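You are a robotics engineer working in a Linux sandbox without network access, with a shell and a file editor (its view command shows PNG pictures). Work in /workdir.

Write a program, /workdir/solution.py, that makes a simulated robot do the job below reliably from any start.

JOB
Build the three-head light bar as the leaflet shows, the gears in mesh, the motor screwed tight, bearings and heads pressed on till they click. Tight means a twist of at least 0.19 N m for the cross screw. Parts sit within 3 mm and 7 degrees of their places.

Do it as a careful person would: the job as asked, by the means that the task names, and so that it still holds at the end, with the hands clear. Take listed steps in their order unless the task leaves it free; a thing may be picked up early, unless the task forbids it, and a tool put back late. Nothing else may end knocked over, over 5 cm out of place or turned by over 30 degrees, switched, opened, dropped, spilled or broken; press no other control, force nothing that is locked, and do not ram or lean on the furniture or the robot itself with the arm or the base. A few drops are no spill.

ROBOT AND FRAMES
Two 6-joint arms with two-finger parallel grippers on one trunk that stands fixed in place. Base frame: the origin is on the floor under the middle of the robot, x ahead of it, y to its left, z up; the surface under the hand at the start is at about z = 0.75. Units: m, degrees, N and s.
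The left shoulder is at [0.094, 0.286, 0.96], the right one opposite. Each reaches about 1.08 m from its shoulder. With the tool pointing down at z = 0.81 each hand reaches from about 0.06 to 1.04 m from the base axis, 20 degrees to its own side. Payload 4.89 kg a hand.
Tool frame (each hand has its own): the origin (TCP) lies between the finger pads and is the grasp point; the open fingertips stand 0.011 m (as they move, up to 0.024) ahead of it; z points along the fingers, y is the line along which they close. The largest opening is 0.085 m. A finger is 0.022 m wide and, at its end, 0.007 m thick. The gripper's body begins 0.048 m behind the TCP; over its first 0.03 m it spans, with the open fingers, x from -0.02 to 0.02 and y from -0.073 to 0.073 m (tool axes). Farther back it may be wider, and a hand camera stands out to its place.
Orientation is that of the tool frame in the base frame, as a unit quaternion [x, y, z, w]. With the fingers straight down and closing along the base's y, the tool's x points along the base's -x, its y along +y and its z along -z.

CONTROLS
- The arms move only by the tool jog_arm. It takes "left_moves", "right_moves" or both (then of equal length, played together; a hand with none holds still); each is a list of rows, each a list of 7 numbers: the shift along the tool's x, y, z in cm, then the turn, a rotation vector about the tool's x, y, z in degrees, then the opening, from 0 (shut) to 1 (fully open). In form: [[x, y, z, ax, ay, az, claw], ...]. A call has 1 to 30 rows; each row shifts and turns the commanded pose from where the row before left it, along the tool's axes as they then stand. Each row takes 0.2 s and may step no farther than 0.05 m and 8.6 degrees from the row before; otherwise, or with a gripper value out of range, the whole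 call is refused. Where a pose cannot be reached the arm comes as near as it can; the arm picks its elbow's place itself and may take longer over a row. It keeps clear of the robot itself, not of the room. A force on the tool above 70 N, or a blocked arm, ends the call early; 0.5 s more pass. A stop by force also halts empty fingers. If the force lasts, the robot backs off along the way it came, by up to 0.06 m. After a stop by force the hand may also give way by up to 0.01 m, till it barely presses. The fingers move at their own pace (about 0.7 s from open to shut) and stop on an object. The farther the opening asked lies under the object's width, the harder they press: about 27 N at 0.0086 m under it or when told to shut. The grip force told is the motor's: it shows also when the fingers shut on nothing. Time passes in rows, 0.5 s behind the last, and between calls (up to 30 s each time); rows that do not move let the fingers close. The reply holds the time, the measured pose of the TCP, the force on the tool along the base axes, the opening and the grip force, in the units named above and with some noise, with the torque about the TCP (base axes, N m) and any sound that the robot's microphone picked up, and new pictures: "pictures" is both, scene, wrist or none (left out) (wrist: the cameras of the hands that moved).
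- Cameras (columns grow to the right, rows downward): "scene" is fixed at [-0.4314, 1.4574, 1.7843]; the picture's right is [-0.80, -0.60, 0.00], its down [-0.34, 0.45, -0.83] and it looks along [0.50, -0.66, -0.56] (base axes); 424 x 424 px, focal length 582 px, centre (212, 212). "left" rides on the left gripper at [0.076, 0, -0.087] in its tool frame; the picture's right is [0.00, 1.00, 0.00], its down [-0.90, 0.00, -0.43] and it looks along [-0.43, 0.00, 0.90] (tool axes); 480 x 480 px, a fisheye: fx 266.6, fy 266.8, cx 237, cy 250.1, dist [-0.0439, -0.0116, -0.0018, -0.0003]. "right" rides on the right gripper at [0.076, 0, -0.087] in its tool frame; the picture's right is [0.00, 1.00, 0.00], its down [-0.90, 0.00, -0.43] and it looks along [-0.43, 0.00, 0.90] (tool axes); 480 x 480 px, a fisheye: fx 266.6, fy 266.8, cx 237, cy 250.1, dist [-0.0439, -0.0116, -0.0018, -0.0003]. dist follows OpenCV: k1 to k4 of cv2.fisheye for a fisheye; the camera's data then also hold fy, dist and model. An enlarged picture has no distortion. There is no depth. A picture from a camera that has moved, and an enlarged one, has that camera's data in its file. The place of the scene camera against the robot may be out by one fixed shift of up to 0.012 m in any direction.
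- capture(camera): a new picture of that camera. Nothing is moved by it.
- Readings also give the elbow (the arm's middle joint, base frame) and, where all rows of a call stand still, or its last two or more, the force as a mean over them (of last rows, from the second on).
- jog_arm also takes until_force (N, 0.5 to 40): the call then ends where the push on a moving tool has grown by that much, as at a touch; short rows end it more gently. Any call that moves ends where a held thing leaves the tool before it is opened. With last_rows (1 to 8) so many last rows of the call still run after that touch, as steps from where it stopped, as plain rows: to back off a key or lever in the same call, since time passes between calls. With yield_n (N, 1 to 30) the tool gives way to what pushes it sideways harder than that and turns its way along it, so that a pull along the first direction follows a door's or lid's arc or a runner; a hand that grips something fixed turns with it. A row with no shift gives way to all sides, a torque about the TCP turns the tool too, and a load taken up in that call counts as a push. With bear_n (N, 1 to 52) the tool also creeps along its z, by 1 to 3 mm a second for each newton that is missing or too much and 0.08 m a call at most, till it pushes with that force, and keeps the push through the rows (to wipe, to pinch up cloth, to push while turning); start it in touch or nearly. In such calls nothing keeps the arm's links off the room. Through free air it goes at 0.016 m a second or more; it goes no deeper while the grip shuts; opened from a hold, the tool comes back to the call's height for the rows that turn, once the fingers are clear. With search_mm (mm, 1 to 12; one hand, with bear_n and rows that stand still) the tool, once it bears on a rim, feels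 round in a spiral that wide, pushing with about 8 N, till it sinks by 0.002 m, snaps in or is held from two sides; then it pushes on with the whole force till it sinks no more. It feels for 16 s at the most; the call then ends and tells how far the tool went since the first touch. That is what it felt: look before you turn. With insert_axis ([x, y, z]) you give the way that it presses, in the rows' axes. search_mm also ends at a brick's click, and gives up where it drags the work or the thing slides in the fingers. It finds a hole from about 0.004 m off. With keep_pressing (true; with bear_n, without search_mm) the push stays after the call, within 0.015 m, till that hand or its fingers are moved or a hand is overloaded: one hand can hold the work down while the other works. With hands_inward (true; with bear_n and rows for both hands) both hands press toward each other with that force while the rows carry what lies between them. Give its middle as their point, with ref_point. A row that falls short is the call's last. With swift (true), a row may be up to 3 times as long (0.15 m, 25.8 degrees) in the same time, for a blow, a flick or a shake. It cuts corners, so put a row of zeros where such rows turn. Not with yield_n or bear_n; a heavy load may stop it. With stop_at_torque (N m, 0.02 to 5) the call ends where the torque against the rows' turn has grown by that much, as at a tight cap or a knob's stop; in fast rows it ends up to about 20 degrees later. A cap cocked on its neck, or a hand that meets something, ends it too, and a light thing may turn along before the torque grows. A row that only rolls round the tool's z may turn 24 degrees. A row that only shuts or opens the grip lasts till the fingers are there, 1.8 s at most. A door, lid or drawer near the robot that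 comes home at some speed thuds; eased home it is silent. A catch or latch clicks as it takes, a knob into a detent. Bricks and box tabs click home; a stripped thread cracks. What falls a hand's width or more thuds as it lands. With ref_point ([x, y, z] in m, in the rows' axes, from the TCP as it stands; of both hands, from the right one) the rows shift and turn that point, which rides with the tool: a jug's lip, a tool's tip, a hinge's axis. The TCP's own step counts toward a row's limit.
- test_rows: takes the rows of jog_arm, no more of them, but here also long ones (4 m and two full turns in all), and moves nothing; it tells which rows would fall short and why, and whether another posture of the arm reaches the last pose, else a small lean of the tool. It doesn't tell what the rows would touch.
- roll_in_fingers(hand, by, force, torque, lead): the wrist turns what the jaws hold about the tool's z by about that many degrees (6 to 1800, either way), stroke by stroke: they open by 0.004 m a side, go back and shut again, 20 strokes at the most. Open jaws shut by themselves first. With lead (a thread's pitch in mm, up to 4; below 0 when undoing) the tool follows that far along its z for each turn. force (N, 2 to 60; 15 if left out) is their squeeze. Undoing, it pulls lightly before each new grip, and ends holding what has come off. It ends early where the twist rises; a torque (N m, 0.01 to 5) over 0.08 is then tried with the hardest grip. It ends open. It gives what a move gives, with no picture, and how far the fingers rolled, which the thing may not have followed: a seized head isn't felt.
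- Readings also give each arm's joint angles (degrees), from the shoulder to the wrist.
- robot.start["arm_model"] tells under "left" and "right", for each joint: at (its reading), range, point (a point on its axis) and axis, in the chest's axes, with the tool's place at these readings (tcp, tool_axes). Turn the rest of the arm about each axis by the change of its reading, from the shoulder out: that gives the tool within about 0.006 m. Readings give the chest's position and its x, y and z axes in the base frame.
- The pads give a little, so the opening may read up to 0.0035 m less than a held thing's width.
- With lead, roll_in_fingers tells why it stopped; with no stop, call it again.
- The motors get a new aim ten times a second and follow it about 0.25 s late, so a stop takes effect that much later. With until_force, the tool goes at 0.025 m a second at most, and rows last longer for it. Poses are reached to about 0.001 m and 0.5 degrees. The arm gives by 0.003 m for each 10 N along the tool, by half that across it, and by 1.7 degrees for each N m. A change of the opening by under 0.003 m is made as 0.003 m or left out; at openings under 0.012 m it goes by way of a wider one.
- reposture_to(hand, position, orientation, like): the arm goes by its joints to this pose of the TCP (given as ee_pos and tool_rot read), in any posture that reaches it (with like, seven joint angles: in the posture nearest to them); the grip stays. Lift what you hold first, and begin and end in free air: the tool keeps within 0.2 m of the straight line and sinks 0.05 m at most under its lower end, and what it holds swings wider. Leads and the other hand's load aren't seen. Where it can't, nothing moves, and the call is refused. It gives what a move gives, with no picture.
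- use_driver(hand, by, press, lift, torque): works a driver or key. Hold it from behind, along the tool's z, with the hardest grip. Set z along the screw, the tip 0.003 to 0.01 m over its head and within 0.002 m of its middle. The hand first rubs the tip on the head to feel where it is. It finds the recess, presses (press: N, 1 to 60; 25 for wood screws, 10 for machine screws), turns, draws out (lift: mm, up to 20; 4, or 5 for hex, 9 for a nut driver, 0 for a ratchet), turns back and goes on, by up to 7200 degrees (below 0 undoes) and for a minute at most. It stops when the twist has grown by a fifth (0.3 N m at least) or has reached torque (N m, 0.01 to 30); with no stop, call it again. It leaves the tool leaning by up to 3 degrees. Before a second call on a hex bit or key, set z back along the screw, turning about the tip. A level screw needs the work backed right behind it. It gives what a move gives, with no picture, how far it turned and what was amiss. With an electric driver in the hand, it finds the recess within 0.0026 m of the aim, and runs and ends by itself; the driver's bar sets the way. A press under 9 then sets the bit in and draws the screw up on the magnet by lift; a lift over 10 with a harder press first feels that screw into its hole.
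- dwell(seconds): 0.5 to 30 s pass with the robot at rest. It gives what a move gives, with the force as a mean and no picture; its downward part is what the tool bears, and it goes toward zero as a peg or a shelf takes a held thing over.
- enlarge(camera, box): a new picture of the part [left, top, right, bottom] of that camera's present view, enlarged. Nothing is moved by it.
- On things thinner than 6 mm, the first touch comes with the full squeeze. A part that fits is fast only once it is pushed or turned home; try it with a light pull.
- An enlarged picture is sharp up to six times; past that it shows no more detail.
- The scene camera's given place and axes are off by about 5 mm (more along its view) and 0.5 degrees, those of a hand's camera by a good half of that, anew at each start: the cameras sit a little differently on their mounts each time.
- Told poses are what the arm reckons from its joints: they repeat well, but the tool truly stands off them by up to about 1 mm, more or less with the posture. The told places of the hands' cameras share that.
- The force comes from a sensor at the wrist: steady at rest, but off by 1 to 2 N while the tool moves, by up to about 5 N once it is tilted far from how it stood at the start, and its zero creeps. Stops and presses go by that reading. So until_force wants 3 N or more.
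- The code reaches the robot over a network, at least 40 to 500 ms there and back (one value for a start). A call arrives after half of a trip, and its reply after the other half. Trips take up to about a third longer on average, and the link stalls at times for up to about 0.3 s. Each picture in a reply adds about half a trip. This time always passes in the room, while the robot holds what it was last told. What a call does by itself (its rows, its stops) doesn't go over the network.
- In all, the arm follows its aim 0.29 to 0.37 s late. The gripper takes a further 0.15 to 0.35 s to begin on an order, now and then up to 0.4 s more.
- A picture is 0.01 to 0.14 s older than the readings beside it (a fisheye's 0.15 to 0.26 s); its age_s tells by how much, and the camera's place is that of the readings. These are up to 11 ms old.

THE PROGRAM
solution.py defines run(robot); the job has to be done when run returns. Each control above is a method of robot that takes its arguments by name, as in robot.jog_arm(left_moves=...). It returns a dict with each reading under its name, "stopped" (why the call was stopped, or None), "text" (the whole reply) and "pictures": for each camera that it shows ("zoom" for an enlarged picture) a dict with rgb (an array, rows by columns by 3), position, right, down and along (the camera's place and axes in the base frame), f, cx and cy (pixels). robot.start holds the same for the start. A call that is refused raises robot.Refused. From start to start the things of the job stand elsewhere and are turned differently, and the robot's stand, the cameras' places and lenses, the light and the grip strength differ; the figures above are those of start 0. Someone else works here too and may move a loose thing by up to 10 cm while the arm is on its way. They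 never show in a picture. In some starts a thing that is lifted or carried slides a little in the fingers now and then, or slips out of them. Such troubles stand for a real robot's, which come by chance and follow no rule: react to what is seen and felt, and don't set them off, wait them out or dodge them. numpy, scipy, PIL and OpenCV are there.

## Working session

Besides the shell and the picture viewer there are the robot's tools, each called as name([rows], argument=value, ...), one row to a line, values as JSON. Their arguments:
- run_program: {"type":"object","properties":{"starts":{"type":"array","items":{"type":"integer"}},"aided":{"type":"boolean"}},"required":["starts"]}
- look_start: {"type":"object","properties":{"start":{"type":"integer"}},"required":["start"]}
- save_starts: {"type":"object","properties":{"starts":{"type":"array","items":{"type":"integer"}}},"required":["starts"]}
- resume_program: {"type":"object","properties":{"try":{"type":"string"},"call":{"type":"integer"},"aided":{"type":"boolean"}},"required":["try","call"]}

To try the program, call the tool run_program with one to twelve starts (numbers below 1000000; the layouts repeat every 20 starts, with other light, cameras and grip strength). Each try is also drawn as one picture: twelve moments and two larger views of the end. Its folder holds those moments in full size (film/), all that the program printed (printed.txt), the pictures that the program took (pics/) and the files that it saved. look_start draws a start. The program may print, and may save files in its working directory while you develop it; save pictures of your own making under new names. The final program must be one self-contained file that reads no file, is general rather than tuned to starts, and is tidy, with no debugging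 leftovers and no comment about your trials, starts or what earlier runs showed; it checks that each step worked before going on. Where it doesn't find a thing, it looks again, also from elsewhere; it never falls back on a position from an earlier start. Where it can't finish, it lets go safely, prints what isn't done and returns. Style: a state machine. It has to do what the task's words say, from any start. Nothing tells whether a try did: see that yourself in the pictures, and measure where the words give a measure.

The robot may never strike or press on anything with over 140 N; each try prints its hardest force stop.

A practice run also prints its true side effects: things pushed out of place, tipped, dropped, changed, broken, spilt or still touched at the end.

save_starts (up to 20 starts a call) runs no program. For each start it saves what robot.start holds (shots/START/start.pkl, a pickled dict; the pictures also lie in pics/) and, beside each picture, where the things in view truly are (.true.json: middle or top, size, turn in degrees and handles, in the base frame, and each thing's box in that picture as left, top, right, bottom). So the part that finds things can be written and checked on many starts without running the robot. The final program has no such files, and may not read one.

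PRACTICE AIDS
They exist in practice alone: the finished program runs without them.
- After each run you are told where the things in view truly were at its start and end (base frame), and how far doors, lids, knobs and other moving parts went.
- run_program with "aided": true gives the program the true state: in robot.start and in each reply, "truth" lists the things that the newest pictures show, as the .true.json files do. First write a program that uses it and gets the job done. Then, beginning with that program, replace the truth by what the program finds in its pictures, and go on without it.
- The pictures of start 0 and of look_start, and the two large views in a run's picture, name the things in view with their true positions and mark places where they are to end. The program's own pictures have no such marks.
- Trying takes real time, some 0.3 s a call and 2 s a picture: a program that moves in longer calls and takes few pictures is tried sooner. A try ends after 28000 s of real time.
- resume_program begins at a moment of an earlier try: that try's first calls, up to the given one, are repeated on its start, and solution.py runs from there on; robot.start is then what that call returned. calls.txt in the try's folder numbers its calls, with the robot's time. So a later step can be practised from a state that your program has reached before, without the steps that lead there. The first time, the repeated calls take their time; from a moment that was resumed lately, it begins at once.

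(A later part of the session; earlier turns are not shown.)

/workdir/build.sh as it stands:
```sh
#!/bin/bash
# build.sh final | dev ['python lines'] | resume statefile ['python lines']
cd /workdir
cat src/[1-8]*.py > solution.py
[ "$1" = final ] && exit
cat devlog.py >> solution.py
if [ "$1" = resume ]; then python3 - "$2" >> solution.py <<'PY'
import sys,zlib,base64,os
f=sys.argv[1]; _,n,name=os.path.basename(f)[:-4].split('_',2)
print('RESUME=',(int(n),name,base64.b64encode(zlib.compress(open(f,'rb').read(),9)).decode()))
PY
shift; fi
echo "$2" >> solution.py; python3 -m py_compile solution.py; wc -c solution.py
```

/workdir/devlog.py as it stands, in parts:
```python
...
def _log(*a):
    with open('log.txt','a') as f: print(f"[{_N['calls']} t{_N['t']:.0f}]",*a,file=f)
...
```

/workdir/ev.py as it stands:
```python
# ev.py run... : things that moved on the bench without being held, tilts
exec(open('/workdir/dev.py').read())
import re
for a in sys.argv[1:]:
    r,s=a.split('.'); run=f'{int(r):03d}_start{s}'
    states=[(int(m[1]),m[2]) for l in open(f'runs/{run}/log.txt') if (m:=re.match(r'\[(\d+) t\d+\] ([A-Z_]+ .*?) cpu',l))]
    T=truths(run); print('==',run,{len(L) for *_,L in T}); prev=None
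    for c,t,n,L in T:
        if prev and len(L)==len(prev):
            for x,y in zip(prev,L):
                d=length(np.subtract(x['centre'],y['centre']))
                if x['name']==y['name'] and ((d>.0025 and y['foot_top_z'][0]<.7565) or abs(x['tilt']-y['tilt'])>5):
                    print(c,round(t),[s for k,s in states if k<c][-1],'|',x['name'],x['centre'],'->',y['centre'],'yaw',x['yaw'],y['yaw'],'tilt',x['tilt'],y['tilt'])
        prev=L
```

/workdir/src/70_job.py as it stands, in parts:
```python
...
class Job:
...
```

```bash
cd /workdir && cat devlog.py && echo ---- && cat tmp/x5.py && echo ---- && cat tq.py && echo ---- && cat tmp/x6.py
```

```text
# ---- development only ----
import pickle as _pk, time as _time, io as _io, base64 as _b64, zlib as _zl
from PIL import Image as _Image
np.set_printoptions(precision=2,suppress=True,linewidth=200)
_LOG=[]; _N={'calls':0,'t':0,'pic':0,'tag':''}
def _log(*a):
    with open('log.txt','a') as f: print(f"[{_N['calls']} t{_N['t']:.0f}]",*a,file=f)
def _extra(o):
    return [l.replace('the force on the tool changed by as much as was asked','TOUCH').split('; the commanded pose')[0] for l in o['text'].split('\n') if not l.startswith(('left_','right_','chest','time_s','left joints allow','right joints allow','taken')) and 'has an f, cx' not in l]
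class _Proxy:
    def __init__(s,r): s._r=r; s.start=r.start; s.Refused=r.Refused
    def __getattr__(s,n):
        f=getattr(s._r,n)
        def g(**k):
            o=f(**k); _N['calls']+=1; _N['t']=o.get('time_s',_N['t'])
            if n in('jog_arm','use_driver','test_rows','roll_in_fingers','reposture_to'):
                side='right' if 'right_moves' in k or k.get('hand')=='right' else 'left'; opt={a:b for a,b in k.items() if 'moves' not in a and a not in('hand','press','lift')}; opt.pop('ref_point',0); ex=_extra(o)
                if (opt or ex) and side+'_ee_pos' in o: _log('   ',opt,(np.array(o[side+'_ee_pos'])*1000).round(1),'F',o.get(side+'_mean force',o[side+'_wrist_force']),'w',o[side+'_grip_width'],*(('T',o[side+'_ft_torque'],'ypr',Rotation.from_matrix(Rotation.from_quat(o[side+'_tool_rot']).as_matrix()@FLIP).as_euler('ZYX',degrees=True).round(1)) if n=='use_driver' or 'ref_point' in k else ()),*ex)
            if o.get('truth'):
                with open('truth.pkl','ab') as _f: _pk.dump((_N['calls'],_N['t'],(n,{a:b for a,b in o.items() if a.endswith(('_ee_pos','_tool_rot','_grip_width'))}),o['truth']),_f)
            return o
        return g
def _dump(name,**kw):
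    _N['pic']+=1; n=f"{_N['pic']:03d}_{_N['tag']}_{name}"
    with open(n+'.pkl','wb') as f: _pk.dump(kw,f)
    return n
def _pic(p):
    if 'file' not in p:
        _N['rgb']=_N.get('rgb',0)+1; p['file']=f"rgb{_N['rgb']:04d}.pkl"
        with open(p['file'],'wb') as f: _pk.dump({**p,'rgb':cv2.imencode('.png',p['rgb'],[cv2.IMWRITE_PNG_COMPRESSION,1])[1]},f)
    return p['file']
def _vd(v): return dict(picture=_pic(v.picture),frame=v.frame,hidden=np.packbits(v.hidden))
def _shape_name(sh): return next((n for n,v in globals().items() if v is sh),None) or [np.float32(s) for s in sh.solids]
_fit_pose,_fit_edges=fit_pose,fit_edges
_CTX={}
def fit_pose(views,shape,frame,*a,**k):
    f=_fit_pose(views,shape,frame,*a,**k)
    if views[0].dist is None:
        sn=_shape_name(shape); H=_CTX['job'].arm.frame if frame[2,3]>.5 else np.eye(4)
        n=_dump('fit',views=[_vd(v) for v in views],shape=sn,prior=frame,frame=f.frame,hand=_CTX['job'].arm.frame,match=f.match,width=_CTX['job'].arm.width)
        _log('    fit',n[:3],sn if isinstance(sn,str) else 'work',f'm{f.match:.2f}','d',H[:3,:3].T@f.step[:3]*1000,'r',np.degrees(H[:3,:3].T@f.step[3:]),'at',(f.frame[:3,3]*1000).round(1),'inhand',((inverse(H)@f.frame)[:3,3]*1000).round(1))
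    return f
def fit_edges(views,shape,arrange,spread,reaches):
    before=[_vd(v) for v in views]; f=_fit_edges(views,shape,arrange,spread,reaches)
    if len(spread)==12: _log('    cal',_dump('cal',views=[_vd(v) for v in views],before=before,shape=_shape_name(shape),frame=f.frame,prior=arrange(np.zeros(12))[0],match=f.match)[:3],len(views),f'm{f.match:.2f}',f.step*1000)
    return f
_rec,_str=Bench.recognise,Bench.strays
def _bd(B): return dict(low=B.low,high=B.high,work=B.work and B.work.frame,solids=B.work and _shape_name(B.work.shape),built=[k.name for k in B.built],loose=[(t.kind.name,t.frame,*([t.shape.solids] if t.kind is unknown else [])) for t in B.loose],clutter=B.clutter)
def _recognise(B,views,*a):
    before=_bd(B)
    try: _rec(B,views,*a)
    finally: _log('    bench',_dump('survey',views=[_vd(v) for v in views],bench=_bd(B),before=before)[:3],len(B.loose),'+',len(B.built),'clutter',[len(c) for c in B.clutter],[(round(t.shape.reach*1000),(t.middle[:2]*1000).round()) for t in B.all(unknown)])
def _strays(B,view,near):
    r=_str(B,view,near)
    if r: _log('    strays',_dump('strays',views=[_vd(view)],bench=_bd(B),near=near)[:3],[(round(t.shape.height*1000),t.middle*1000) for t in r])
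    return r
Bench.recognise,Bench.strays=_recognise,_strays
_KEEP={n:v for n,v in globals().items() if isinstance(v,(Kind,Shape)) or n.endswith('_grasp') or n in('Job','Arm','Bench','Thing','Grasp','Step','Shape','State','Handling','Mark')}
_KEEP.update({'State.'+s.name:s for s in State})
class _P(_pk.Pickler):
    def persistent_id(s,o):
        if isinstance(o,_Proxy): return 'robot'
        if isinstance(o,View): return 'none'
        if isinstance(o,np.ndarray) and o.shape==(480,480,3): return 'rgb'
        return next((n for n,v in _KEEP.items() if v is o),None)
class _U(_pk.Unpickler):
    def persistent_load(s,n): return _CTX['robot'] if n=='robot' else None if n=='none' else np.zeros((480,480,3),np.uint8) if n=='rgb' else _KEEP[n]
def _wrap(name,f):
    def g(job,*a):
        _CTX['job']=job; _N['tag']=(job.step.text.replace(' ','') if job.steps else 'end')[:14]+'_'+name
        _log(name.upper(),job.step.text if job.steps else '',f'cpu{_time.process_time():.0f}',*((job.grasp.arm.side,job.find_grasp.__name__,f'merit{job.grasp.merit:.1f} yaw{yaw_of(job.grasp.frame):.0f} tilt{tilt_of(job.grasp.frame):.0f}') if name=='fetch' else ()))
        if name in('choose','recover','drive','align','survey','search'):
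            if job.bench.work: job.bench.work.shape.__dict__.pop('points',None) if job.bench.work.shape is not CHASSIS and False else None
            with open(f"state_{_N['calls']:04d}_{name}.pkl",'wb') as o: _P(o).dump(job)
        if _N['t']>TMAX or job.setbacks>SMAX: _log('DEV LIMIT'); print('dev limit'); return None
        if STOP and job.steps and job.step.text.startswith(STOP): job.use(None); return None
        try: return f(job,*a)
        except (Trouble,job.robot.Refused): raise
        except Exception: import traceback; _log(traceback.format_exc()); print('BUG',traceback.format_exc()[-140:]); return None
    return g
for _s in State: setattr(Job,_s.name.lower(),_wrap(_s.name.lower(),getattr(Job,_s.name.lower())))
def print(*a,**k):
    import builtins
    if 'file' in k: return builtins.print(*a,**k)
    _log('>>',*a)
    if a[0]!='done:': builtins.print(f"[{_N['calls']} t{_N['t']:.0f} {_N['tag']}]",' '.join(map(str,a))[:150])
TMAX=2300; SMAX=9; RESUME=None; STOP=None; SKIP=()
def run(robot):
    robot=_CTX['robot']=_Proxy(robot)
    if RESUME:
        _N['calls']=RESUME[0]; job=_U(_io.BytesIO(_zl.decompress(_b64.b64decode(RESUME[2])))).load()
        for arm in job.arms: arm.read(robot.start) if 'left_ee_pos' in robot.start else None
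        job.survey=lambda: (job.__dict__.pop('survey'),State[RESUME[1].upper()])[1]
    else: job=Job(robot)
    job.steps=[s for s in job.steps if not any(k in s.text for k in SKIP)]
    job.run()
----
_last={}
def _tr(o):
    T=o['truth']; s=[x for x in T if 'cross screw' in x['name']]; m=[x for x in T if 'drive motor' in x['name']][0]
    return ' '.join(f"s{x['yaw']:.0f}/{x['foot_top_z'][1]:.4f}" for x in s)+f" m{m['yaw']:.0f}/{m['tilt']}/{m['centre'][2]} c{T[0]['yaw']:.0f}"
_read=Arm.read
def _read2(arm,o): _last['o']=o; return _read(arm,o)
Arm.read=_read2
def _steps(arm,tip,step,n,force,limit):
    for k in range(n):
        t=arm.twist(-step,tip,force); _log('EXP',f'y{yaw_of(arm.frame):.1f} z{arm.frame[2,3]*1000:.1f} T{t:.2f}',_tr(_last['o']),_last['o'].get('heard') or '')
        if t>limit: break
def _out(arm,tip):
    for _ in range(8):
        if arm.twist(1.5,tip,5)<.03: break
    arm.twist(2,tip,5); _log('EXP out',_tr(_last['o'])); arm.feel(shifted(arm.frame,.02*UP),4)
def _exp(job):
    arm=job.arm; arm.aim=arm.frame.copy(); tip=job.tip
    for c in ('scene','left','right'): job.robot.capture(camera=c)
    EXP(job,arm,tip)
Job.drive=_exp
----
import re,glob,sys
for f in sorted(sum([glob.glob(f'runs/0{r}_*/log.txt') for r in sys.argv[1:]],[])):
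    cur=None; out=[]; turned=0
    for l in open(f):
        if 'TIGHTEN' in l: cur=[]; out.append((turned,cur))
        elif 'done: screw' in l: turned=0
        elif "'stop_at_torque'" in l: turned+=1
        elif cur is not None and "'bear_n': 10" in l: cur.append(re.search(r"T \[[^\]]*, ([-\d.]+)\]",l)[1].replace('0.','.'))
    if out: print(f.split('/')[1],' | '.join(f'({t}) '+' '.join(c[:12]) for t,c in out))
----
TMAX=5200; SMAX=20; _dropped=set(); _hover=Job.hover
def _hover2(job):
    arm=job.arm; key=job.step.text
    rng=_N.setdefault('rng',np.random.default_rng(int(job.robot.start['left_ee_pos'][0]*1e4)))
    if key not in _dropped and job.step.kind in DROP and (_dropped.add(key) or rng.random()<DROP[job.step.kind]):
        arm.held=arm.held@inverse(placing_turn(job.bench,arm,job.step))
        goal=job.site@pose(np.multiply(job.handling.hover,MM))@inverse(arm.held)
        marks=arm.marks([*route(job.bench,arm,goal),goal,goal,goal,goal],.045); k=int(rng.integers(int(.2*len(marks)),len(marks)-6))
        while k>24: arm.jog(marks[:20]); marks=marks[20:]; k-=20
        real=arm.robot
        class R:
            def jog_arm(s,**kw):
                for r in kw[arm.side+'_moves'][k:]: r[6]=(arm.width+.006)/WIDEST
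                return real.jog_arm(**kw)
        arm.robot=R()
        try: arm.jog(marks[:k+4])
        finally: arm.robot=real
        arm.jog([arm.aim]*4); raise Trouble('DROP')
    _hover(job)
Job.hover=_hover2
_recover=Job.recover
def _recover2(job):
    if job.steps and job.setbacks>4 and not job.arm.load:
        k,n=job.step.kind,job.step.text[-1]; print('GAVE UP',job.step.text); r=_recover(job)
        gone=[job.step.text]+{bearing:['spindle '+n,'head '+n],spindle:['head '+n],sleeve:['motor','screw'],motor:['screw']}.get(k,[])
        job.steps=[s for s in job.steps if not s.text.startswith(tuple(gone))]; k.count-=1; job.setbacks=0; job.near_place=False
        return r if job.steps else None
    return _recover(job)
Job.recover=_recover2
_print=print
def print(*a,**k):
    if 'file' in k or str(a[0]).startswith(('GAVE','Not','The','BUG','dev')): return _print(*a,**k)
    _log('>>',*a)
```

```bash
cd /workdir && cat dev.py && echo ---- && cat dr.py && echo ---- && cat tmp/t51.py && echo ---- && cat tmp/t54.py && echo --- && cat v.py && echo --- && cat lg.py && cat tmp/ed.py
```

```text
import glob,pickle,json,sys,time
from PIL import Image
for _f in sorted(glob.glob('/workdir/src/[1-8]*.py')): exec(compile(open(_f).read(),_f,'exec'))
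np.set_printoptions(precision=3,suppress=True,linewidth=170)
def load(f): return pickle.load(open(f,'rb'))
def overlay(view,shape,frame,k=2,im=None,gamma=0.7):
    if im is None:
        im=cv2.resize(view.picture['rgb'],None,fx=k,fy=k,interpolation=cv2.INTER_CUBIC); im=(255*(im/255)**gamma).astype(np.uint8)
        c,_=cv2.findContours(cv2.resize(view.hidden,None,fx=k,fy=k),cv2.RETR_LIST,cv2.CHAIN_APPROX_SIMPLE); cv2.drawContours(im,c,-1,(0,200,255),1)
    e=expected_edges(view,shape,frame)
    for p in e.pixels: cv2.circle(im,tuple(np.round(((p+0.5)*k-0.5)*16).astype(int)),12,(255,0,255),-1,cv2.LINE_AA,4)
    return im
def sheet(ims,cols,out='/workdir/tmp/a.png',size=None):
    ims=[cv2.resize(i,(size,size),interpolation=cv2.INTER_AREA) if size else i for i in ims]
    while len(ims)%cols: ims.append(np.zeros_like(ims[0]))
    Image.fromarray(np.vstack([np.hstack(ims[i:i+cols]) for i in range(0,len(ims),cols)])).save(out)
def per_mark(views,shape,frames):
    """median outward offset (mm) of every mark and the outline"""
    for name,sh in [('outline',Shape(shape.solids,shape.outline))]+[(f'r{np.linalg.norm((m.loop-m.loop.mean(0))[0])/MM:.1f} z{m.loop[0,2]/MM:.1f} s{m.side}',Shape(shape.solids,None,[m])) for m in shape.marks]:
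        out=[]
        for v,F in zip(views,frames):
            e=expected_edges(v,sh,F)
            if not len(e.points): out.append('   -   '); continue
            s=v.pixels_per_metre(carry(F,e.points.mean(0))); o,st=find_edges(v.smooth(1),e,max(2,.7*MM*s)); m=st>7
            out.append(f'{np.median(o[m])/s/MM if m.any() else 0:+.2f}/{np.median(st):2.0f}')
        print(f'{name:18s}',' '.join(out))
def vload(f):
    P=load(f if f.endswith('pkl') else f'/workdir/runs/{f}.pkl'); v=View(P,P['frame'])
    if 'hand' in P: v=v.without(hand_shape(P["width"]).at(P["hand"])[:-2])
    return v
def unview(d):
    v=View(d['picture'],d['frame']); v.hidden=np.unpackbits(d['hidden']).reshape(v.size,v.size).copy(); return v
def rec(run,n):
    f=glob.glob(f'/workdir/runs/{run}/{int(n):03d}_*.pkl')[0]; D=load(f); D['name']=f.split('/')[-1][:-4]
    for d in D['views']:
        if isinstance(d['picture'],str): d['picture']=load(f"/workdir/runs/{run}/{d['picture']}"); d['picture']['rgb']=cv2.imdecode(d['picture']['rgb'],1)
    D['views']=[unview(d) for d in D['views']]
    if 'shape' in D: D['shape']=globals()[D['shape']] if isinstance(D['shape'],str) else Shape([np.float64(s) for s in D['shape']],marks=CHASSIS.marks)
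    return D
def truths(run):
    out=[]
    with open(f'/workdir/runs/{run}/truth.pkl','rb') as f:
        while True:
            try: out.append(pickle.load(f))
            except EOFError: return out
def label(im,t): cv2.putText(im,t,(5,22),0,.7,(255,255,0),2); return im
----
# dr.py run.start... : one line per dropped part: where it landed (chassis frame) and the states that followed
exec(open('/workdir/dev.py').read())
import re
for a in sys.argv[1:]:
    r,s=a.split('.'); run=f'{int(r):03d}_start{s}'; T=truths(run); lines=open(f'runs/{run}/log.txt').read().split('\n'); cur=None; step=''; print('==',run)
    C=T[0][3][0]; W=pose((*C['centre'][:2],.75),C['yaw'])
    for l in lines:
        m=re.match(r'\[(\d+) t(\d+)\] ([A-Z_]+) (.*?) cpu\d+ ?(.*)',l)
        if m: step=m[4]
        if ': DROP' in l and cur is None or ('held thing left' in l and '>>' in l and cur is None):
            c=int(re.match(r'\[(\d+)',l)[1]); A=[x for x in T if x[0]<=c-3][-1][3]; B=[x for x in T if x[0]>=c+20][0][3]
            mv=[y for x,y in zip(A,B) if x['name']==y['name'] and length(np.subtract(x['centre'],y['centre']))>.003]
            cur=[f'{c} {step}:',*(f"{y['name'][-7:]}{(carry(inverse(W),y['centre'])*1000).round().astype(int)} tilt{y['tilt']}" for y in mv),'|']; last=None
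        elif cur is not None:
            if m and m[3] not in('CHOOSE','RECOVER','ALIGN','SEAT','PRESS','CHECK'): cur.append(m[3][:4].lower()+(':'+m[5].split()[1][:3] if m[3]=='FETCH' else '')); last=[m[3],-1,len(cur)]
            elif (f:=re.search(r'fit (\d+) \w+ m([\d.]+)',l)) and last and last[0] in('SEARCH','INSPECT','FETCH') and len(cur)==last[2] and float(f[2])>last[1] and 'CHASSIS' not in l and 'work' not in l:
                cur[-1]=cur[-1].split('<')[0]+f'<{f[1]} {f[2][1:]}>'; last[1]=float(f[2])
            elif m: last=None
            if '>> done' in l or 'GAVE UP' in l or 'dev limit' in l: print(*cur,'OK' if '>> done' in l else 'FAIL'); cur=None
            elif '>>' in l and 'DROP' not in l: cur.append('!'+' '.join(l.split(': ')[-1].split()[-3:])[:18]+'!')
----
exec(open('/workdir/dev.py').read())
ims=[]
S=rec('023_start5',6)['bench']['loose']; U=[Thing(unknown,l[1],Shape(l[2])) for l in S if l[0].startswith('unk')]
for n in (17,25):
  D=rec('023_start5',n)
  for u in U:
    t0=time.time(); f=find_fallen(D['views'],spindle,u)
    print(n,u.middle,u.shape.radius,f'{f.match:.2f} tilt {tilt_of(f.frame):.0f}',carry(f.frame,spindle.shape.middle)*1000,f'{time.time()-t0:.1f}s')
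----
exec(open('/workdir/dev.py').read()); import os; os.chdir('/workdir/tmp'); exec(open('/workdir/devlog.py').read())
_CTX['robot']=None
job=_U(open('/workdir/runs/024_start41/state_0714_choose.pkl','rb')).load(); B=job.bench; th=B.all(block)[0]
for f in (final_grasp,passing_grasp,shifting_grasp):
    for arm in job.arms:
        t0=time.time(); g=f(B,arm,th); print(f.__name__,arm.side,g and (g.merit,g.slack,(inverse(th.frame)@g.frame)[:3,3]*1000,tilt_of(g.frame)),time.time()-t0)
---
# v.py cols size run:n,n,n run:n ...   (suffix r = raw picture)
exec(open('/workdir/dev.py').read())
ims=[]
for a in sys.argv[3:]:
    run,ns=a.split(':'); r,s=run.split('.'); run=f'{int(r):03d}_start{s}'
    for n in ns.split(','):
        D=rec(run,n.rstrip('r'))
        for v in D['views']:
            ims.append(label(overlay(v,D['shape'] if 'shape' in D and n[-1]!='r' else Shape(BEARING.solids),D.get('frame',pose())),f"{s}:{D['name'][:24]} {D.get('match',0):.2f}"))
sheet(ims,int(sys.argv[1]),size=int(sys.argv[2]))
---
# lg.py 20.0 [from [to]] : compact log (best fit per call only)
import sys,re
r,s=sys.argv[1].split('.'); a=int(sys.argv[2]) if len(sys.argv)>2 else 0; b=int(sys.argv[3]) if len(sys.argv)>3 else 1e9
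fits=[]; out=''
def flush():
    global out
    if fits:
        l=max(fits,key=lambda l:float(re.search(r' m(\S+)',l)[1])); m=re.search(r'fit (\d+) (\w+) (m\S+).* at (\[.*?\])',l)
        out+=f" <{m[1]}{'/'+str(len(fits)) if len(fits)>2 else ''} {m[2][:3]} {m[3]} {m[4]}>"; fits.clear()
for l in open(f'/workdir/runs/{int(r):03d}_start{s}/log.txt'):
    m=re.match(r'\[(\d+) t(\d+)\] (.*)',l)
    if not m or not a<=int(m[1])<=b: continue
    if ' fit ' in l:
        if fits and not fits[0].startswith(f'[{m[1]} '): flush()
        fits.append(l); continue
    flush(); t=m[3]
    if t[0]!=' ': out+=f"\n{m[1]} "+re.sub(r' cpu\d+|_grasp','',t)[:110]
    else: out+=' |'+re.sub(r"stopped in row \d+ \(\w+ hand\): |'|array| w \S+(?= TOUCH)",'',t).replace('until_force','u').replace('stop_at_torque','st').replace('bear_n','b')[:230]
flush(); print(re.sub(r' +',' ',out).replace(', ',',').replace('[ ','['))
def sub(p,*pairs):
    p=__import__('glob').glob(f'/workdir/src/{p}*.py')[0] if isinstance(p,int) else p
    s=open(p).read()
    for a,b in pairs:
        assert a in s,a
        s=s.replace(a,b)
    open(p,'w').write(s)
def between(p,start,end,text):
    p=__import__('glob').glob(f'/workdir/src/{p}*.py')[0] if isinstance(p,int) else p
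    s=open(p).read(); a=s.index(start); b=s.index(end,a+1) if end else len(s)
    open(p,'w').write(s[:a]+text+s[b:])
```

```bash
cd /workdir && cp -r src tmp/src_027 && cat > tmp/x7.py <<'EOF'
_tighten=Job.tighten
def _tighten2(job):
    try: return _tighten(job)
    finally:
        for c in ('scene','left','right'): o=job.robot.capture(camera=c)
        T=job.robot.dwell(seconds=.5).get('truth') or []
        _log('    SCREWS',[(round(x['foot_top_z'][1],4),round(x['yaw'])) for x in T if 'cross screw' in x['name']])
Job.tighten=_tighten2
EOF
./build.sh dev "$(cat tmp/x7.py)"
```

```text
101762 solution.py
```

run_program(starts=[61,49,50,52], aided=true)

```text
start 61: the program ran to its end; ended at 1953 s after 825 calls; force stops 0; side effects: none; picture: runs/028_start61/film.png
truly, at the start (base frame, m): short bar chassis middle [0.445, 0.1, 0.783], turned -90.0 degrees; geared spindle middle [0.534, 0.497, 0.791], turned -98.0 degrees; geared spindle middle [0.524, 0.426, 0.791], turned -73.0 degrees; geared spindle middle [0.74, 0.409, 0.785], turned 68.0 degrees; idler gear middle [0.289, 0.144, 0.76], turned 30.0 degrees; motor sleeve middle [0.539, 0.012, 0.763], turned 73.0 degrees; end block middle [0.524, 0.181, 0.768], turned 4.0 degrees; idler gear middle [0.307, 0.026, 0.76], turned 34.0 degrees; motor sleeve middle [0.366, -0.234, 0.763], turned 19.0 degrees; end block middle [0.619, 0.189, 0.768], turned 155.0 degrees; drive motor middle [0.292, 0.293, 0.772], turned 36.0 degrees; ball bearing middle [0.628, 0.363, 0.756], turned 80.0 degrees; beam head middle [0.468, -0.146, 0.77], turned 99.0 degrees; ball bearing middle [0.312, 0.539, 0.756], turned -112.0 degrees; beam head middle [0.393, -0.361, 0.77], turned -147.0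 degrees; ball bearing middle [0.296, 0.413, 0.756], turned -148.0 degrees
truly, at the end (base frame, m): short bar chassis middle [0.445, 0.1, 0.783], turned -90.0 degrees; geared spindle middle [0.445, 0.082, 0.82], turned -90.0 degrees; geared spindle middle [0.445, -0.021, 0.82], turned -74.0 degrees; geared spindle middle [0.445, 0.185, 0.82], turned 8.0 degrees; idler gear middle [0.445, 0.03, 0.805], turned 31.0 degrees; motor sleeve middle [0.481, 0.229, 0.796], turned 76.0 degrees; end block middle [0.445, -0.073, 0.776], turned 90.0 degrees; idler gear middle [0.445, 0.134, 0.805], turned 70.0 degrees; motor sleeve middle [0.408, 0.229, 0.796], turned -62.0 degrees; end block middle [0.444, 0.274, 0.776], turned 90.0 degrees; drive motor middle [0.444, 0.229, 0.817], turned -90.0 degrees; beam head middle [0.445, 0.185, 0.865], turned -63.0 degrees; beam head middle [0.445, 0.082, 0.865], turned -147.0 degrees; beam head middle [0.445, -0.021, 0.865], turned -136.0 degrees; cross screw middle [0.408, 0.229, 0.809], turned 33.0 degrees; cross screw middle [0.482, 0.23, 0.809], turned 84.0 degrees
[211 t513 idler1_fetch] fetch: the fingers missed the idler
[532 t1256 screw1tight_tighten] tighten: the screw is not tight yet
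[825 t1952 end_review] The light bar is built.

start 49: the program ran to its end; ended at 1313 s after 661 calls; force stops 0; side effects: none; picture: runs/028_start49/film.png
truly, at the start (base frame, m): short bar chassis middle [0.495, 0.138, 0.783], turned -90.0 degrees; geared spindle middle [0.383, 0.584, 0.785], turned 92.0 degrees; geared spindle middle [0.753, 0.405, 0.785], turned -3.0 degrees; geared spindle middle [0.654, 0.24, 0.785], turned -169.0 degrees; idler gear middle [0.347, 0.056, 0.76], turned 57.0 degrees; motor sleeve middle [0.611, 0.064, 0.763], turned -98.0 degrees; end block middle [0.414, -0.034, 0.768], turned 178.0 degrees; idler gear middle [0.372, 0.238, 0.76], turned 33.0 degrees; motor sleeve middle [0.635, 0.168, 0.763], turned 71.0 degrees; end block middle [0.682, 0.013, 0.768], turned 162.0 degrees; drive motor middle [0.359, 0.457, 0.772], turned -145.0 degrees; ball bearing middle [0.754, 0.488, 0.756], turned -121.0 degrees; beam head middle [0.517, -0.095, 0.77], turned 3.0 degrees; ball bearing middle [0.708, 0.565, 0.756], turned -30.0 degrees; beam head middle [0.512, -0.263, 0.77], turned -167.0 degrees; ball bearing middle [0.441, 0.381, 0.756], turned -73.0 degrees
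truly, at the end (base frame, m): short bar chassis middle [0.495, 0.137, 0.783], turned -90.0 degrees; geared spindle middle [0.495, 0.016, 0.82], turned 90.0 degrees; geared spindle middle [0.495, 0.119, 0.82], turned -8.0 degrees; geared spindle middle [0.495, 0.223, 0.82], turned -172.0 degrees; idler gear middle [0.495, 0.068, 0.805], turned 50.0 degrees; motor sleeve middle [0.531, 0.267, 0.796], turned -97.0 degrees; end block middle [0.495, -0.036, 0.776], turned -90.0 degrees; idler gear middle [0.494, 0.171, 0.805], turned -50.0 degrees; motor sleeve middle [0.457, 0.267, 0.796], turned 169.0 degrees; end block middle [0.494, 0.311, 0.776], turned 90.0 degrees; drive motor middle [0.495, 0.267, 0.817], turned 90.0 degrees; beam head middle [0.495, 0.016, 0.865], turned 3.0 degrees; beam head middle [0.495, 0.119, 0.865], turned -167.0 degrees; beam head middle [0.495, 0.223, 0.865], turned -4.0 degrees; cross screw middle [0.532, 0.267, 0.809], turned -106.0 degrees; cross screw middle [0.458, 0.267, 0.809], turned -126.0 degrees
[661 t1313 end_review] The light bar is built.

start 50: the program ran to its end; ended at 1276 s after 672 calls; force stops 0; side effects: none; picture: runs/028_start50/film.png
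truly, at the start (base frame, m): short bar chassis middle [0.488, 0.163, 0.783], turned -87.0 degrees; geared spindle middle [0.423, 0.568, 0.785], turned -93.0 degrees; geared spindle middle [0.793, 0.4, 0.785], turned -144.0 degrees; geared spindle middle [0.519, 0.532, 0.785], turned -144.0 degrees; idler gear middle [0.482, 0.439, 0.76], turned 108.0 degrees; motor sleeve middle [0.398, 0.076, 0.763], turned -7.0 degrees; end block middle [0.674, 0.278, 0.768], turned 132.0 degrees; idler gear middle [0.337, 0.208, 0.76], turned 116.0 degrees; motor sleeve middle [0.579, 0.278, 0.763], turned -99.0 degrees; end block middle [0.632, 0.15, 0.768], turned -58.0 degrees; drive motor middle [0.352, 0.447, 0.772], turned 92.0 degrees; ball bearing middle [0.691, 0.423, 0.756], turned -50.0 degrees; beam head middle [0.652, 0.067, 0.77], turned 165.0 degrees; ball bearing middle [0.684, 0.371, 0.756], turned -107.0 degrees; beam head middle [0.426, -0.233, 0.77], turned 20.0 degrees; ball bearing middle [0.596, 0.614, 0.756], turned 139.0 degrees
truly, at the end (base frame, m): short bar chassis middle [0.488, 0.163, 0.783], turned -87.0 degrees; geared spindle middle [0.494, 0.042, 0.82], turned -104.0 degrees; geared spindle middle [0.484, 0.249, 0.82], turned -136.0 degrees; geared spindle middle [0.489, 0.145, 0.82], turned -153.0 degrees; idler gear middle [0.492, 0.094, 0.805], turned 113.0 degrees; motor sleeve middle [0.445, 0.291, 0.796], turned 76.0 degrees; end block middle [0.479, 0.337, 0.776], turned 93.0 degrees; idler gear middle [0.487, 0.197, 0.805], turned 53.0 degrees; motor sleeve middle [0.519, 0.294, 0.796], turned -98.0 degrees; end block middle [0.496, -0.01, 0.776], turned -87.0 degrees; drive motor middle [0.482, 0.293, 0.817], turned -88.0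 degrees; beam head middle [0.484, 0.249, 0.865], turned 38.0 degrees; beam head middle [0.489, 0.145, 0.865], turned 22.0 degrees; beam head middle [0.494, 0.042, 0.865], turned -17.0 degrees; cross screw middle [0.445, 0.291, 0.809], turned -95.0 degrees; cross screw middle [0.519, 0.295, 0.809], turned -70.0 degrees
[672 t1276 end_review] The light bar is built.

start 52: the program ran to its end; ended at 1435 s after 708 calls; force stops 0; side effects: none; picture: runs/028_start52/film.png
truly, at the start (base frame, m): short bar chassis middle [0.592, 0.19, 0.783], turned -94.0 degrees; geared spindle middle [0.884, 0.461, 0.785], turned -27.0 degrees; geared spindle middle [0.686, 0.539, 0.791], turned -67.0 degrees; geared spindle middle [0.773, 0.441, 0.785], turned -69.0 degrees; idler gear middle [0.589, 0.446, 0.76], turned -92.0 degrees; motor sleeve middle [0.43, 0.4, 0.763], turned -86.0 degrees; end block middle [0.777, 0.305, 0.768], turned -58.0 degrees; idler gear middle [0.451, 0.301, 0.76], turned 131.0 degrees; motor sleeve middle [0.684, -0.031, 0.763], turned -83.0 degrees; end block middle [0.754, 0.14, 0.768], turned -2.0 degrees; drive motor middle [0.502, 0.473, 0.772], turned 166.0 degrees; ball bearing middle [0.493, 0.135, 0.756], turned -173.0 degrees; beam head middle [0.81, 0.182, 0.77], turned -85.0 degrees; ball bearing middle [0.525, 0.585, 0.756], turned -100.0 degrees; beam head middle [0.626, -0.183, 0.77], turned 112.0 degrees; ball bearing middle [0.579, 0.667, 0.756], turned -12.0 degrees
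truly, at the end (base frame, m): short bar chassis middle [0.592, 0.19, 0.783], turned -94.0 degrees; geared spindle middle [0.583, 0.069, 0.82], turned -13.0 degrees; geared spindle middle [0.591, 0.173, 0.82], turned -77.0 degrees; geared spindle middle [0.599, 0.276, 0.82], turned -61.0 degrees; idler gear middle [0.587, 0.121, 0.805], turned -94.0 degrees; motor sleeve middle [0.565, 0.322, 0.796], turned 3.0 degrees; end block middle [0.605, 0.363, 0.776], turned -94.0 degrees; idler gear middle [0.595, 0.224, 0.805], turned 46.0 degrees; end block middle [0.579, 0.017, 0.776], turned -94.0 degrees; drive motor middle [0.602, 0.319, 0.817], turned 86.0 degrees; beam head middle [0.591, 0.173, 0.865], turned -86.0 degrees; beam head middle [0.583, 0.069, 0.865], turned 108.0 degrees; beam head middle [0.599, 0.276, 0.865], turned 22.0 degrees; cross screw middle [0.565, 0.322, 0.809], turned 13.0 degrees; cross screw middle [0.639, 0.317, 0.809], turned 75.0 degrees; cross screwdriver middle [0.764, -0.008, 0.851], turned -63.0 degrees
[540 t1121 head1_fetch] fetch: the left arm stopped: stopped in row 3 (left hand): the held thing left the tool; the commanded pose is now the measured one
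[543 t1127 head1_align] align: the head does not sit in the fingers as it should
[708 t1435 end_review] The light bar is built.
```

```bash
cd /workdir && sed -i 's/c\[:12\]/c[:40]/' tq.py && python3 tq.py 28 && grep -h SCREWS runs/028_*/log.txt && python3 lg.py 28.61 195 235 | cut -c1-500; python3 ev.py 28.61 | cut -c1-250 | head -40
```

```text
028_start49 (15) .13 .03 .04 .15 .17 .24 .22 .24 .29 .3 .31 .36 .28 .29 .32 .29 .03 -.01 .08 .36 .58 .8 | (14) .12 .11 .18 .23 .02 .04 .21 .29 .3 .3 .3 .3 .35 .32 .36 .31 .32 .29 .59 .75
028_start50 (14) -.03 .0 .09 .12 .17 .16 .17 .17 .19 .21 .24 .27 .28 .26 .25 -.04 -.03 .13 .28 .38 .61 | (15) .0 .1 .16 .15 .15 .15 .16 .15 -.05 -.05 .06 .21 .2 .21 .25 .24 .24 .28 .4 .64
028_start52 (15) .01 .14 .18 .01 .0 .0 .03 .02 .01 .0 .0 .01 .01 .01 .03 .02 .25 .28 .34 .63 | (16) .08 .5 .99
028_start61 (15) .02 -.01 .12 .14 .1 .2 .18 .19 .23 .23 .24 -.02 .01 -.01 .01 .0 -.03 -.01 .0 .0 .0 .01 .0 -.01 -.01 .01 -.04 -.01 .01 .0 .0 -.01 -.02 -.04 .02 | (16) .25 .47 .94 | (15) .01 .12 -.03 -.02 -.02 -.02 -.03 -.04 .0 -.04 -.01 -.02 -.02 -.03 -.01 -.02 .01 -.01 .0 -.01 .02 -.01 .0 .01 -.01 .02 .21 .58 .79
[436 t862]     SCREWS [(0.824, -106), (0.818, -126), (1.024, 52)]
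[536 t1081]     SCREWS [(0.818, -106), (0.818, -126), (1.024, 161)]
[426 t809]     SCREWS [(0.818, -95), (0.824, -54), (1.025, 173)]
[533 t1034]     SCREWS [(0.818, -95), (0.818, -70), (1.024, 18)]
[437 t878]     SCREWS [(0.818, 13), (0.824, 103), (1.024, 11)]
[526 t1091]     SCREWS [(0.818, 13), (0.818, 75), (1.025, -16)]
[532 t1256]     SCREWS [(0.818, 33), (0.824, 94), (1.025, 30)]
[555 t1306]     SCREWS [(0.818, 33), (0.824, 94), (1.024, 29)]
[672 t1592]     SCREWS [(0.818, 33), (0.818, 84), (1.024, -9)]
 <034 SPI m0.89 [-0.2 -0.2 -54.2]> <035 wor m0.97 [444.1 99.7 750. ]>
197 SEAT spindle 3 | {u: 5} [444.2 -21. 840.3] F [0.7,-0.3,1.2] w 0.0207 TOUCH
202 CHECK spindle 3 <036 SPI m0.93 [444.2 -21.3 785.4]>
203 >> done: spindle 3 
203 CHOOSE idler 1
203 FETCH idler 1 left final merit6.0 yaw0 tilt0 <037 IDL m1.00 [305.6 25.6 750. ]> | {u: 6} [305.8 25.4 783.4] F [1.1,0.3,0.1] w 0.0333
211 >> fetch: the fingers missed the idler
211 RECOVER idler 1
213 SURVEY idler 1
== 028_start61 {16, 14, 15}
91 244 SET_DOWN bearing 2 | ball bearing [0.384, 0.351, 0.781] -> [0.384, 0.351, 0.756] yaw -148.0 -148.0 tilt 0 0
125 317 SET_DOWN bearing 3 | ball bearing [0.581, 0.075, 0.782] -> [0.584, 0.076, 0.756] yaw -112.0 -112.0 tilt 0 0
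207 504 FETCH idler 1 | idler gear [0.307, 0.026, 0.76] -> [0.35, 0.052, 0.76] yaw 34.0 35.0 tilt 0 0
341 820 SET_DOWN motor 1 | drive motor [0.383, 0.401, 0.799] -> [0.383, 0.402, 0.773] yaw 30.0 30.0 tilt 0 0
529 1252 TIGHTEN screw 1 tight | beam head [0.468, -0.146, 0.77] -> [0.393, -0.361, 0.77] yaw 99.0 -147.0 tilt 0 0
531 1252 TIGHTEN screw 1 tight | beam head [0.468, -0.146, 0.77] -> [0.393, -0.361, 0.77] yaw 99.0 -147.0 tilt 0 0
531 1252 TIGHTEN screw 1 tight | beam head [0.393, -0.361, 0.77] -> [0.61, -0.333, 0.77] yaw -147.0 164.0 tilt 0 0
558 1313 DRIVE screw 2 tight | beam head [0.393, -0.361, 0.77] -> [0.468, -0.146, 0.77] yaw -147.0 99.0 tilt 0 0
558 1313 DRIVE screw 2 tight | beam head [0.61, -0.333, 0.77] -> [0.393, -0.361, 0.77] yaw 164.0 -147.0 tilt 0 0
568 1341 DRIVE screw 2 tight | beam head [0.468, -0.146, 0.77] -> [0.393, -0.361, 0.77] yaw 99.0 -147.0 tilt 0 0
568 1341 DRIVE screw 2 tight | beam head [0.393, -0.361, 0.77] -> [0.61, -0.333, 0.77] yaw -147.0 164.0 tilt 0 0
680 1615 STOW driver back in its stand | cross screwdriver [0.592, -0.212, 0.921] -> [0.592, -0.212, 0.851] yaw 105.0 105.0 tilt 0 0
684 1625 FETCH head 1 | beam head [0.393, -0.361, 0.77] -> [0.468, -0.146, 0.77] yaw -147.0 99.0 tilt 0 0
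684 1625 FETCH head 1 | beam head [0.61, -0.333, 0.77] -> [0.393, -0.361, 0.77] yaw 164.0 -147.0 tilt 0 0
796 1882 SET_DOWN end block 2 | end block [0.609, 0.026, 0.792] -> [0.608, 0.026, 0.768] yaw 0.0 0.0 tilt 0 0
```

```bash
cd /workdir && python3 lg.py 28.52 530 600 | cut -c1-400; python3 lg.py 28.61 720 830 | cut -c1-200
```

```text
 | {u: 5} [764.1 -8. 914.5] F [0.1,0.0,0.5] w 0.0274 TOUCH
533 >> done: driver back in its stand 
533 CHOOSE head 1
533 FETCH head 1 left final merit6.0 yaw-0 tilt0 <203 HEA m0.86 [809.7 181.6 750. ]> | {u: 6} [810.1 181.6 790.8] F [0.7,-1.0,-0.6] w 0.0581 | {} [810.2 181.4 820.6] F [0.2,-1.0,-0.6] w 0.0334 the held thing left the tool
540 >> fetch: the left arm stopped: stopped in row 3 (left hand): the held thing left the tool; the commanded pose
540 RECOVER head 1
541 ALIGN head 1 <204 HEA m0.06 [-0.1 -0. -41. ]>
543 >> align: the head does not sit in the fingers as it should
543 RECOVER head 1
545 SURVEY head 1 | bench 206 9 + 13 clutter [3648,3321] []
582 CHOOSE head 1
582 INSPECT head 1 <207 HEA m0.13 [608. 281.7 855.3]>
589 CHOOSE head 1
589 FETCH head 1 left final merit6.0 yaw120 tilt0 <208 HEA m0.90 [453.2 -89.1 750.1]> | {u: 6} [452.9 -88.8 789.7] F [0.4,-0.4,-0.3] w 0.0581
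595 ALIGN head 1 <210 HEA m0.83 [0.2 -0.3 -42.6]> <211 wor m0.97 [592.6 190.6 750. ]>
598 SEAT head 1
 | {u: 5} [443.4 82.5 893.9] F [1.0,-0.2,0.2] w 0.0459 TOUCH | {b: 8} [443.1 82.1 892.9] F [0.77,0.81,4.78] w 0.0459 | {b: 8} [443.5 82.3 892.2] F [0.46,0.25,5.61] w 0.0459 | {b: 12} [443.5 82.1 890.8
727 PRESS head 2 | {u: 4} [443.3 82.5 912.2] F [1.0,-0.4,0.1] w 0.0364 TOUCH | {b: 20} [443.4 82.4 907.1] F [0.33,0.82,11.87] w 0.0367 heard: snap
734 CHECK head 2 <229 HEA m0.82 [443.6 81.8 845.4]>
735 >> done: head 2 (it clicked)
735 CHOOSE head 3
735 FETCH head 3 right final merit6.0 yaw-60 tilt0 <230 HEA m0.81 [609.5 -333.4 750. ]> | {u: 6} [609.8 -333.4 790.4] F [0.4,0.3,0.2] w 0.0585
743 ALIGN head 3 <231 HEA m0.78 [-0.2 -0.3 -40.7]> <233 wor m0.98 [444.4 99.3 750.4]>
746 SEAT head 3 | {u: 5} [445. -20.9 893.6] F [0.4,-0.3,0.5] w 0.0456 TOUCH | {b: 8} [445.4 -21.1 892.4] F [0.69,-0.65,4.56] w 0.0456 | {b: 8} [445.5 -21. 891.2] F [0.91,-0.95,5.84] w 0.0456
753 PRESS head 3 | {u: 4} [445.3 -20.7 913.4] F [1.5,0.0,1.0] w 0.0364 TOUCH | {b: 20} [445.4 -20.8 907.5] F [0.41,0.32,11.21] w 0.0367 heard: snap
760 CHECK head 3 <234 HEA m0.80 [444.7 -21.6 845.3]>
761 >> done: head 3 (it clicked)
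761 CHOOSE end block 1
761 FETCH end block 1 left final merit5.2 yaw65 tilt15 <235 BLO m0.97 [618.7 188.4 750.1]> | {u: 6} [634.8 222.4 791.5] F [1.5,-0.3,0.8] w 0.0323
770 ALIGN end block 1 <237 BLO m0.97 [-25.9 -0.3 -49.2]> <238 wor m0.97 [444.6 99.7 750.4]>
773 SEAT end block 1 | {u: 5} [482. 272.9 808.5] F [0.1,0.2,1.6] w 0.0201 TOUCH
778 PRESS end block 1 | {u: 4} [482.5 273.8 819.7] F [0.6,0.0,1.6] w 0.0116 TOUCH
784 CHECK end block 1 <239 BLO m0.90 [443.6 272.9 758.5]>
785 >> done: end block 1 
785 CHOOSE end block 2
785 FETCH end block 2 left passing merit0.7 yaw-86 tilt0 <240 BLO m0.83 [522.7 181. 750.1]> | {u: 6} [524.6 146.9 789.7] F [0.8,0.2,0.1] w 0.0255
794 SET_DOWN end block 2 | {u: 3.5} [607.5 -7.8 789.6] F [0.8,0.5,0.6] w 0.0201 TOUCH
799 CHOOSE end block 2
799 FETCH end block 2 right final merit5.0 yaw-90 tilt15 <241 BLO m0.68 [608.1 25.8 749.9]> | {u: 6} [608.6 -13. 791.9] F [0.4,0.9,-0.2] w 0.0323
808 ALIGN end block 2 <242 BLO m0.94 [-26.9 -0.3 -50.6]> <244 wor m0.99 [444.8 99.2 750. ]>
811 SEAT end block 2 | {u: 5} [484.1 -74. 809.2] F [-1.6,0.4,1.4] w 0.0201 TOUCH
816 PRESS end block 2 | {u: 4} [484.2 -74. 820.3] F [-1.2,0.5,1.5] w 0.0116 TOUCH
822 CHECK end block 2 <245 BLO m0.97 [444.7 -73.5 758. ]>
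823 >> done: end block 2 
823 REVIEW 
825 >> The light bar is built.
```

```bash
cd /workdir && for d in runs/028_*; do echo $d; ls -l --time-style=full-iso $d | awk '{print $7,$9}' | sort | sed -n '2p;$p'; tail -1 $d/log.txt; grep -o 'cpu[0-9]*' $d/log.txt | tail -1; done; ls runs/028_start49 | grep -v pkl; head -5 runs/028_start49/calls.txt; uptime; df -h . | tail -1; nproc
```

```text
runs/028_start49
00:00:00.000000000 calls.txt
13:51:48.240483266 film
[661 t1313] >> The light bar is built.
cpu74
runs/028_start50
00:00:00.000000000 calls.txt
13:51:42.136483043 film
[672 t1276] >> The light bar is built.
cpu69
runs/028_start52
00:00:00.000000000 calls.txt
13:54:38.588489492 film
[708 t1435] >> The light bar is built.
cpu86
runs/028_start61
00:00:00.000000000 calls.txt
14:04:37.884511395 film
[825 t1952] >> The light bar is built.
cpu107
calls.txt
film
film.png
log.txt
pics
printed.txt
solution.py
1 5.6 s jog_arm
2 8.7 s jog_arm
3 8.8 s capture
4 12.0 s jog_arm
5 12.1 s capture
 14:06:55 up 14:18,  0 users,  load average: 0.16, 0.11, 0.08
/dev/vda        252G   14G   69G  17% /
2
```

```bash
cd /workdir && diff -rq src tmp/src_027; python3 lg.py 28.61 505 560 | cut -c1-3000 | head -20
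```

```text
 | {b: 10} [407.7 229.6 976.3] F [-0.56,-0.02,10.26] w 0.0269 T [0.1,0.33,0.0] ypr [105.8 0. 0.4] | {b: 10} [406.3 228.6 976.5] F [0.16,0.39,9.52] w 0.0269 T [0.0,0.16,-0.03] ypr [105. -0.1 -0.2] | {b: 10} [406.1 228.1 976.5] F [-0.14,0.38,9.47] w 0.0269 T [0.06,0.17,-0.01] ypr [104. -0.4 -0.3] | {b: 10} [407.5 228.6 976.5] F [-0.37,0.76,9.88] w 0.0269 T [-0.03,0.25,0.0] ypr [103. -0.3 0.2] | {b: 10} [407.8 228.7 976.5] F [-0.4,0.22,10.18] w 0.0269 T [0.04,0.32,0.0] ypr [101.9 -0.3 0.4] | {b: 10} [407. 229.6 976.3] F [0.28,-0.07,9.62] w 0.0269 T [0.06,0.22,0.0] ypr [101. 0.1 0.1] | {b: 10} [407.3 229.5 976.3] F [-0.03,-0.11,10.11] w 0.0269 T [0.06,0.36,0.01] ypr [100. 0.1 0.2] | {b: 10} [407.9 229.7 976.4] F [-0.37,0.13,9.97] w 0.0269 T [0.03,0.35,0.0] ypr [98.9 0. 0.4] | {b: 10} [406.3 228.6 976.5] F [0.14,0.36,9.99] w 0.0269 T [0.07,0.27,-0.01] ypr [98. -0.2 -0.3] | {b: 10} [407.9 228.9 976.4] F [-0.35,0.15,10.09] w 0.0269 T [0.06,0.27,-0.01] ypr [97. -0.2 0.3] | {b: 10} [408.3 228.8 976.4] F [-0.52,0.0,9.91] w 0.0269 T [0.06,0.31,0.01] ypr [96.2 -0.2 0.5] | {b: 10} [407.7 229. 976.4] F [0.18,-0.02,9.27] w 0.0269 T [-0.02,0.28,-0.04] ypr [94.8 -0.1 0.2] | {b: 10} [408. 228.8 976.4] F [-0.33,0.42,10.03] w 0.0269 T [-0.05,0.34,-0.01] ypr [93.8 -0.3 0.4] | {b: 10} [406.6 227.9 976.5] F [0.12,0.63,9.98] w 0.0269 T [0.03,0.24,0.01] ypr [92.8 -0.6 -0.1] | {b: 10} [407.1 230.3 976.3] F [0.12,-0.69,10.23] w 0.0269 T [-0.01,0.21,0.0] ypr [91.9 0.2 0.1] | {b: 10} [407.4 228.5 976.2] F [0.35,-0.01,9.32] w 0.0269 T [0.09,0.22,0.0] ypr [90.9 -0.2 0.2] | {b: 10} [407.7 228.4 976.2] F [-0.47,0.03,9.85] w 0.0269 T [0.08,0.32,-0.01] ypr [89.8 -0.3 0.3] | {b: 10} [406.8 229.8 976.3] F [0.18,-0.48,9.15] w 0.0269 T [0.06,0.15,-0.02] ypr [89. 0.2 -0. ] | {b: 10} [406.6 230. 976.3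] F [0.31,-0.29,8.86] w 0.0269 T [-0.02,0.18,-0.04] ypr [88.1 0.2 -0.1] | {b: 10} [407.1 228.2 976.2] F [0.27,0.27,8.41] w 0.0269 T [-0.02,0.2,0.02] ypr [87.1 -0.4 0.1] | {b: 5} [406. 229.4 976.4] F [1.05,-0.22,5.52] w 0.0269 T [-0.03,0.16,-0.04] ypr [88.1 -0. -0.2] | {b: 5} [406.1 229.2 976.4] F [0.83,0.25,3.74] w 0.0269 T [0.05,0.16,-0.03] ypr [90.2 0. -0.2] | {u: 4} [406. 230. 996.] F [0.5,-0.1,-1.4] w 0.0269 <133/6 DRI m0.98 [1. 0.2 -167.1]> | SCREWS [(0.818,33),(0.824,94),(1.025,30)]
532 >> tighten: the screw is not tight yet
532 RECOVER screw 1 tight
533 CHOOSE screw 1 tight
533 DRIVE screw 1 tight <139/6 DRI m0.97 [1.5 -0.4 -166.8]> <145 wor m0.98 [443.2 100.5 750.3]> | {u: 4} [406.3 227.6 977.3] F [1.3,-0.3,0.0] w 0.0269 TOUCH | {b: 8,st: 0.15} [406.7 227.6 976.2] F [1.5,-0.2,-0.3] w 0.0272 T [-0.02,0.12,0.0] ypr [86.1 -0.6 0.1] the torque grew by the amount asked
543 TIGHTEN screw 1 tight | {b: 10} [406.9 227.6 976.2] F [-0.3,0.24,9.94] w 0.0272 T [-0.01,0.3,0.25] ypr [85.5 -0.5 0.2] | {b: 10} [407.5 227.6 976.3] F [-0.39,0.32,8.47] w 0.0272 T [-0.03,0.3,0.47] ypr [85.4 -0.6 0.4] | {b: 10} [407.9 227.6 976.3] F [-0.42,0.14,10.15] w 0.0272 T [0.0,0.22,0.94] ypr [85.1 -0.5 0.4] | {b: 5} [407.2 228. 976.3] F [0.93,-0.37,5.18] w 0.0272 T [0.06,0.2,0.31] ypr [85.2 -0.4 0.1] | {b: 5} [407.4 227.9 976.3] F [0.34,-0.05,4.95] w 0.0272 T [0.01,0.23,0.01] ypr [86.1 -0.5 0.2] | {b: 5} [407.6 227.8 976.3] F [0.16,0.05,4.69] w 0.0272 T [0.04,0.18,-0.03] ypr [88.1 -0.5 0.3] | {u: 4} [407.5 227.6 995.1] F [1.0,-0.1,-1.3] w 0.0272 <146/6 DRI m0.98 [1.4 0.3 -166.8]>
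551 >> done: screw 1 tight (0.94 N m) | SCREWS [(0.818,33),(0.824,94),(1.024,29)]
555 CHOOSE screw 2 tight
555 DRIVE screw 2 tight <152/6 DRI m0.96 [0.6 -0.3 -163.2]> <158 wor m0.99 [443.7 100.1 750.4]>
```

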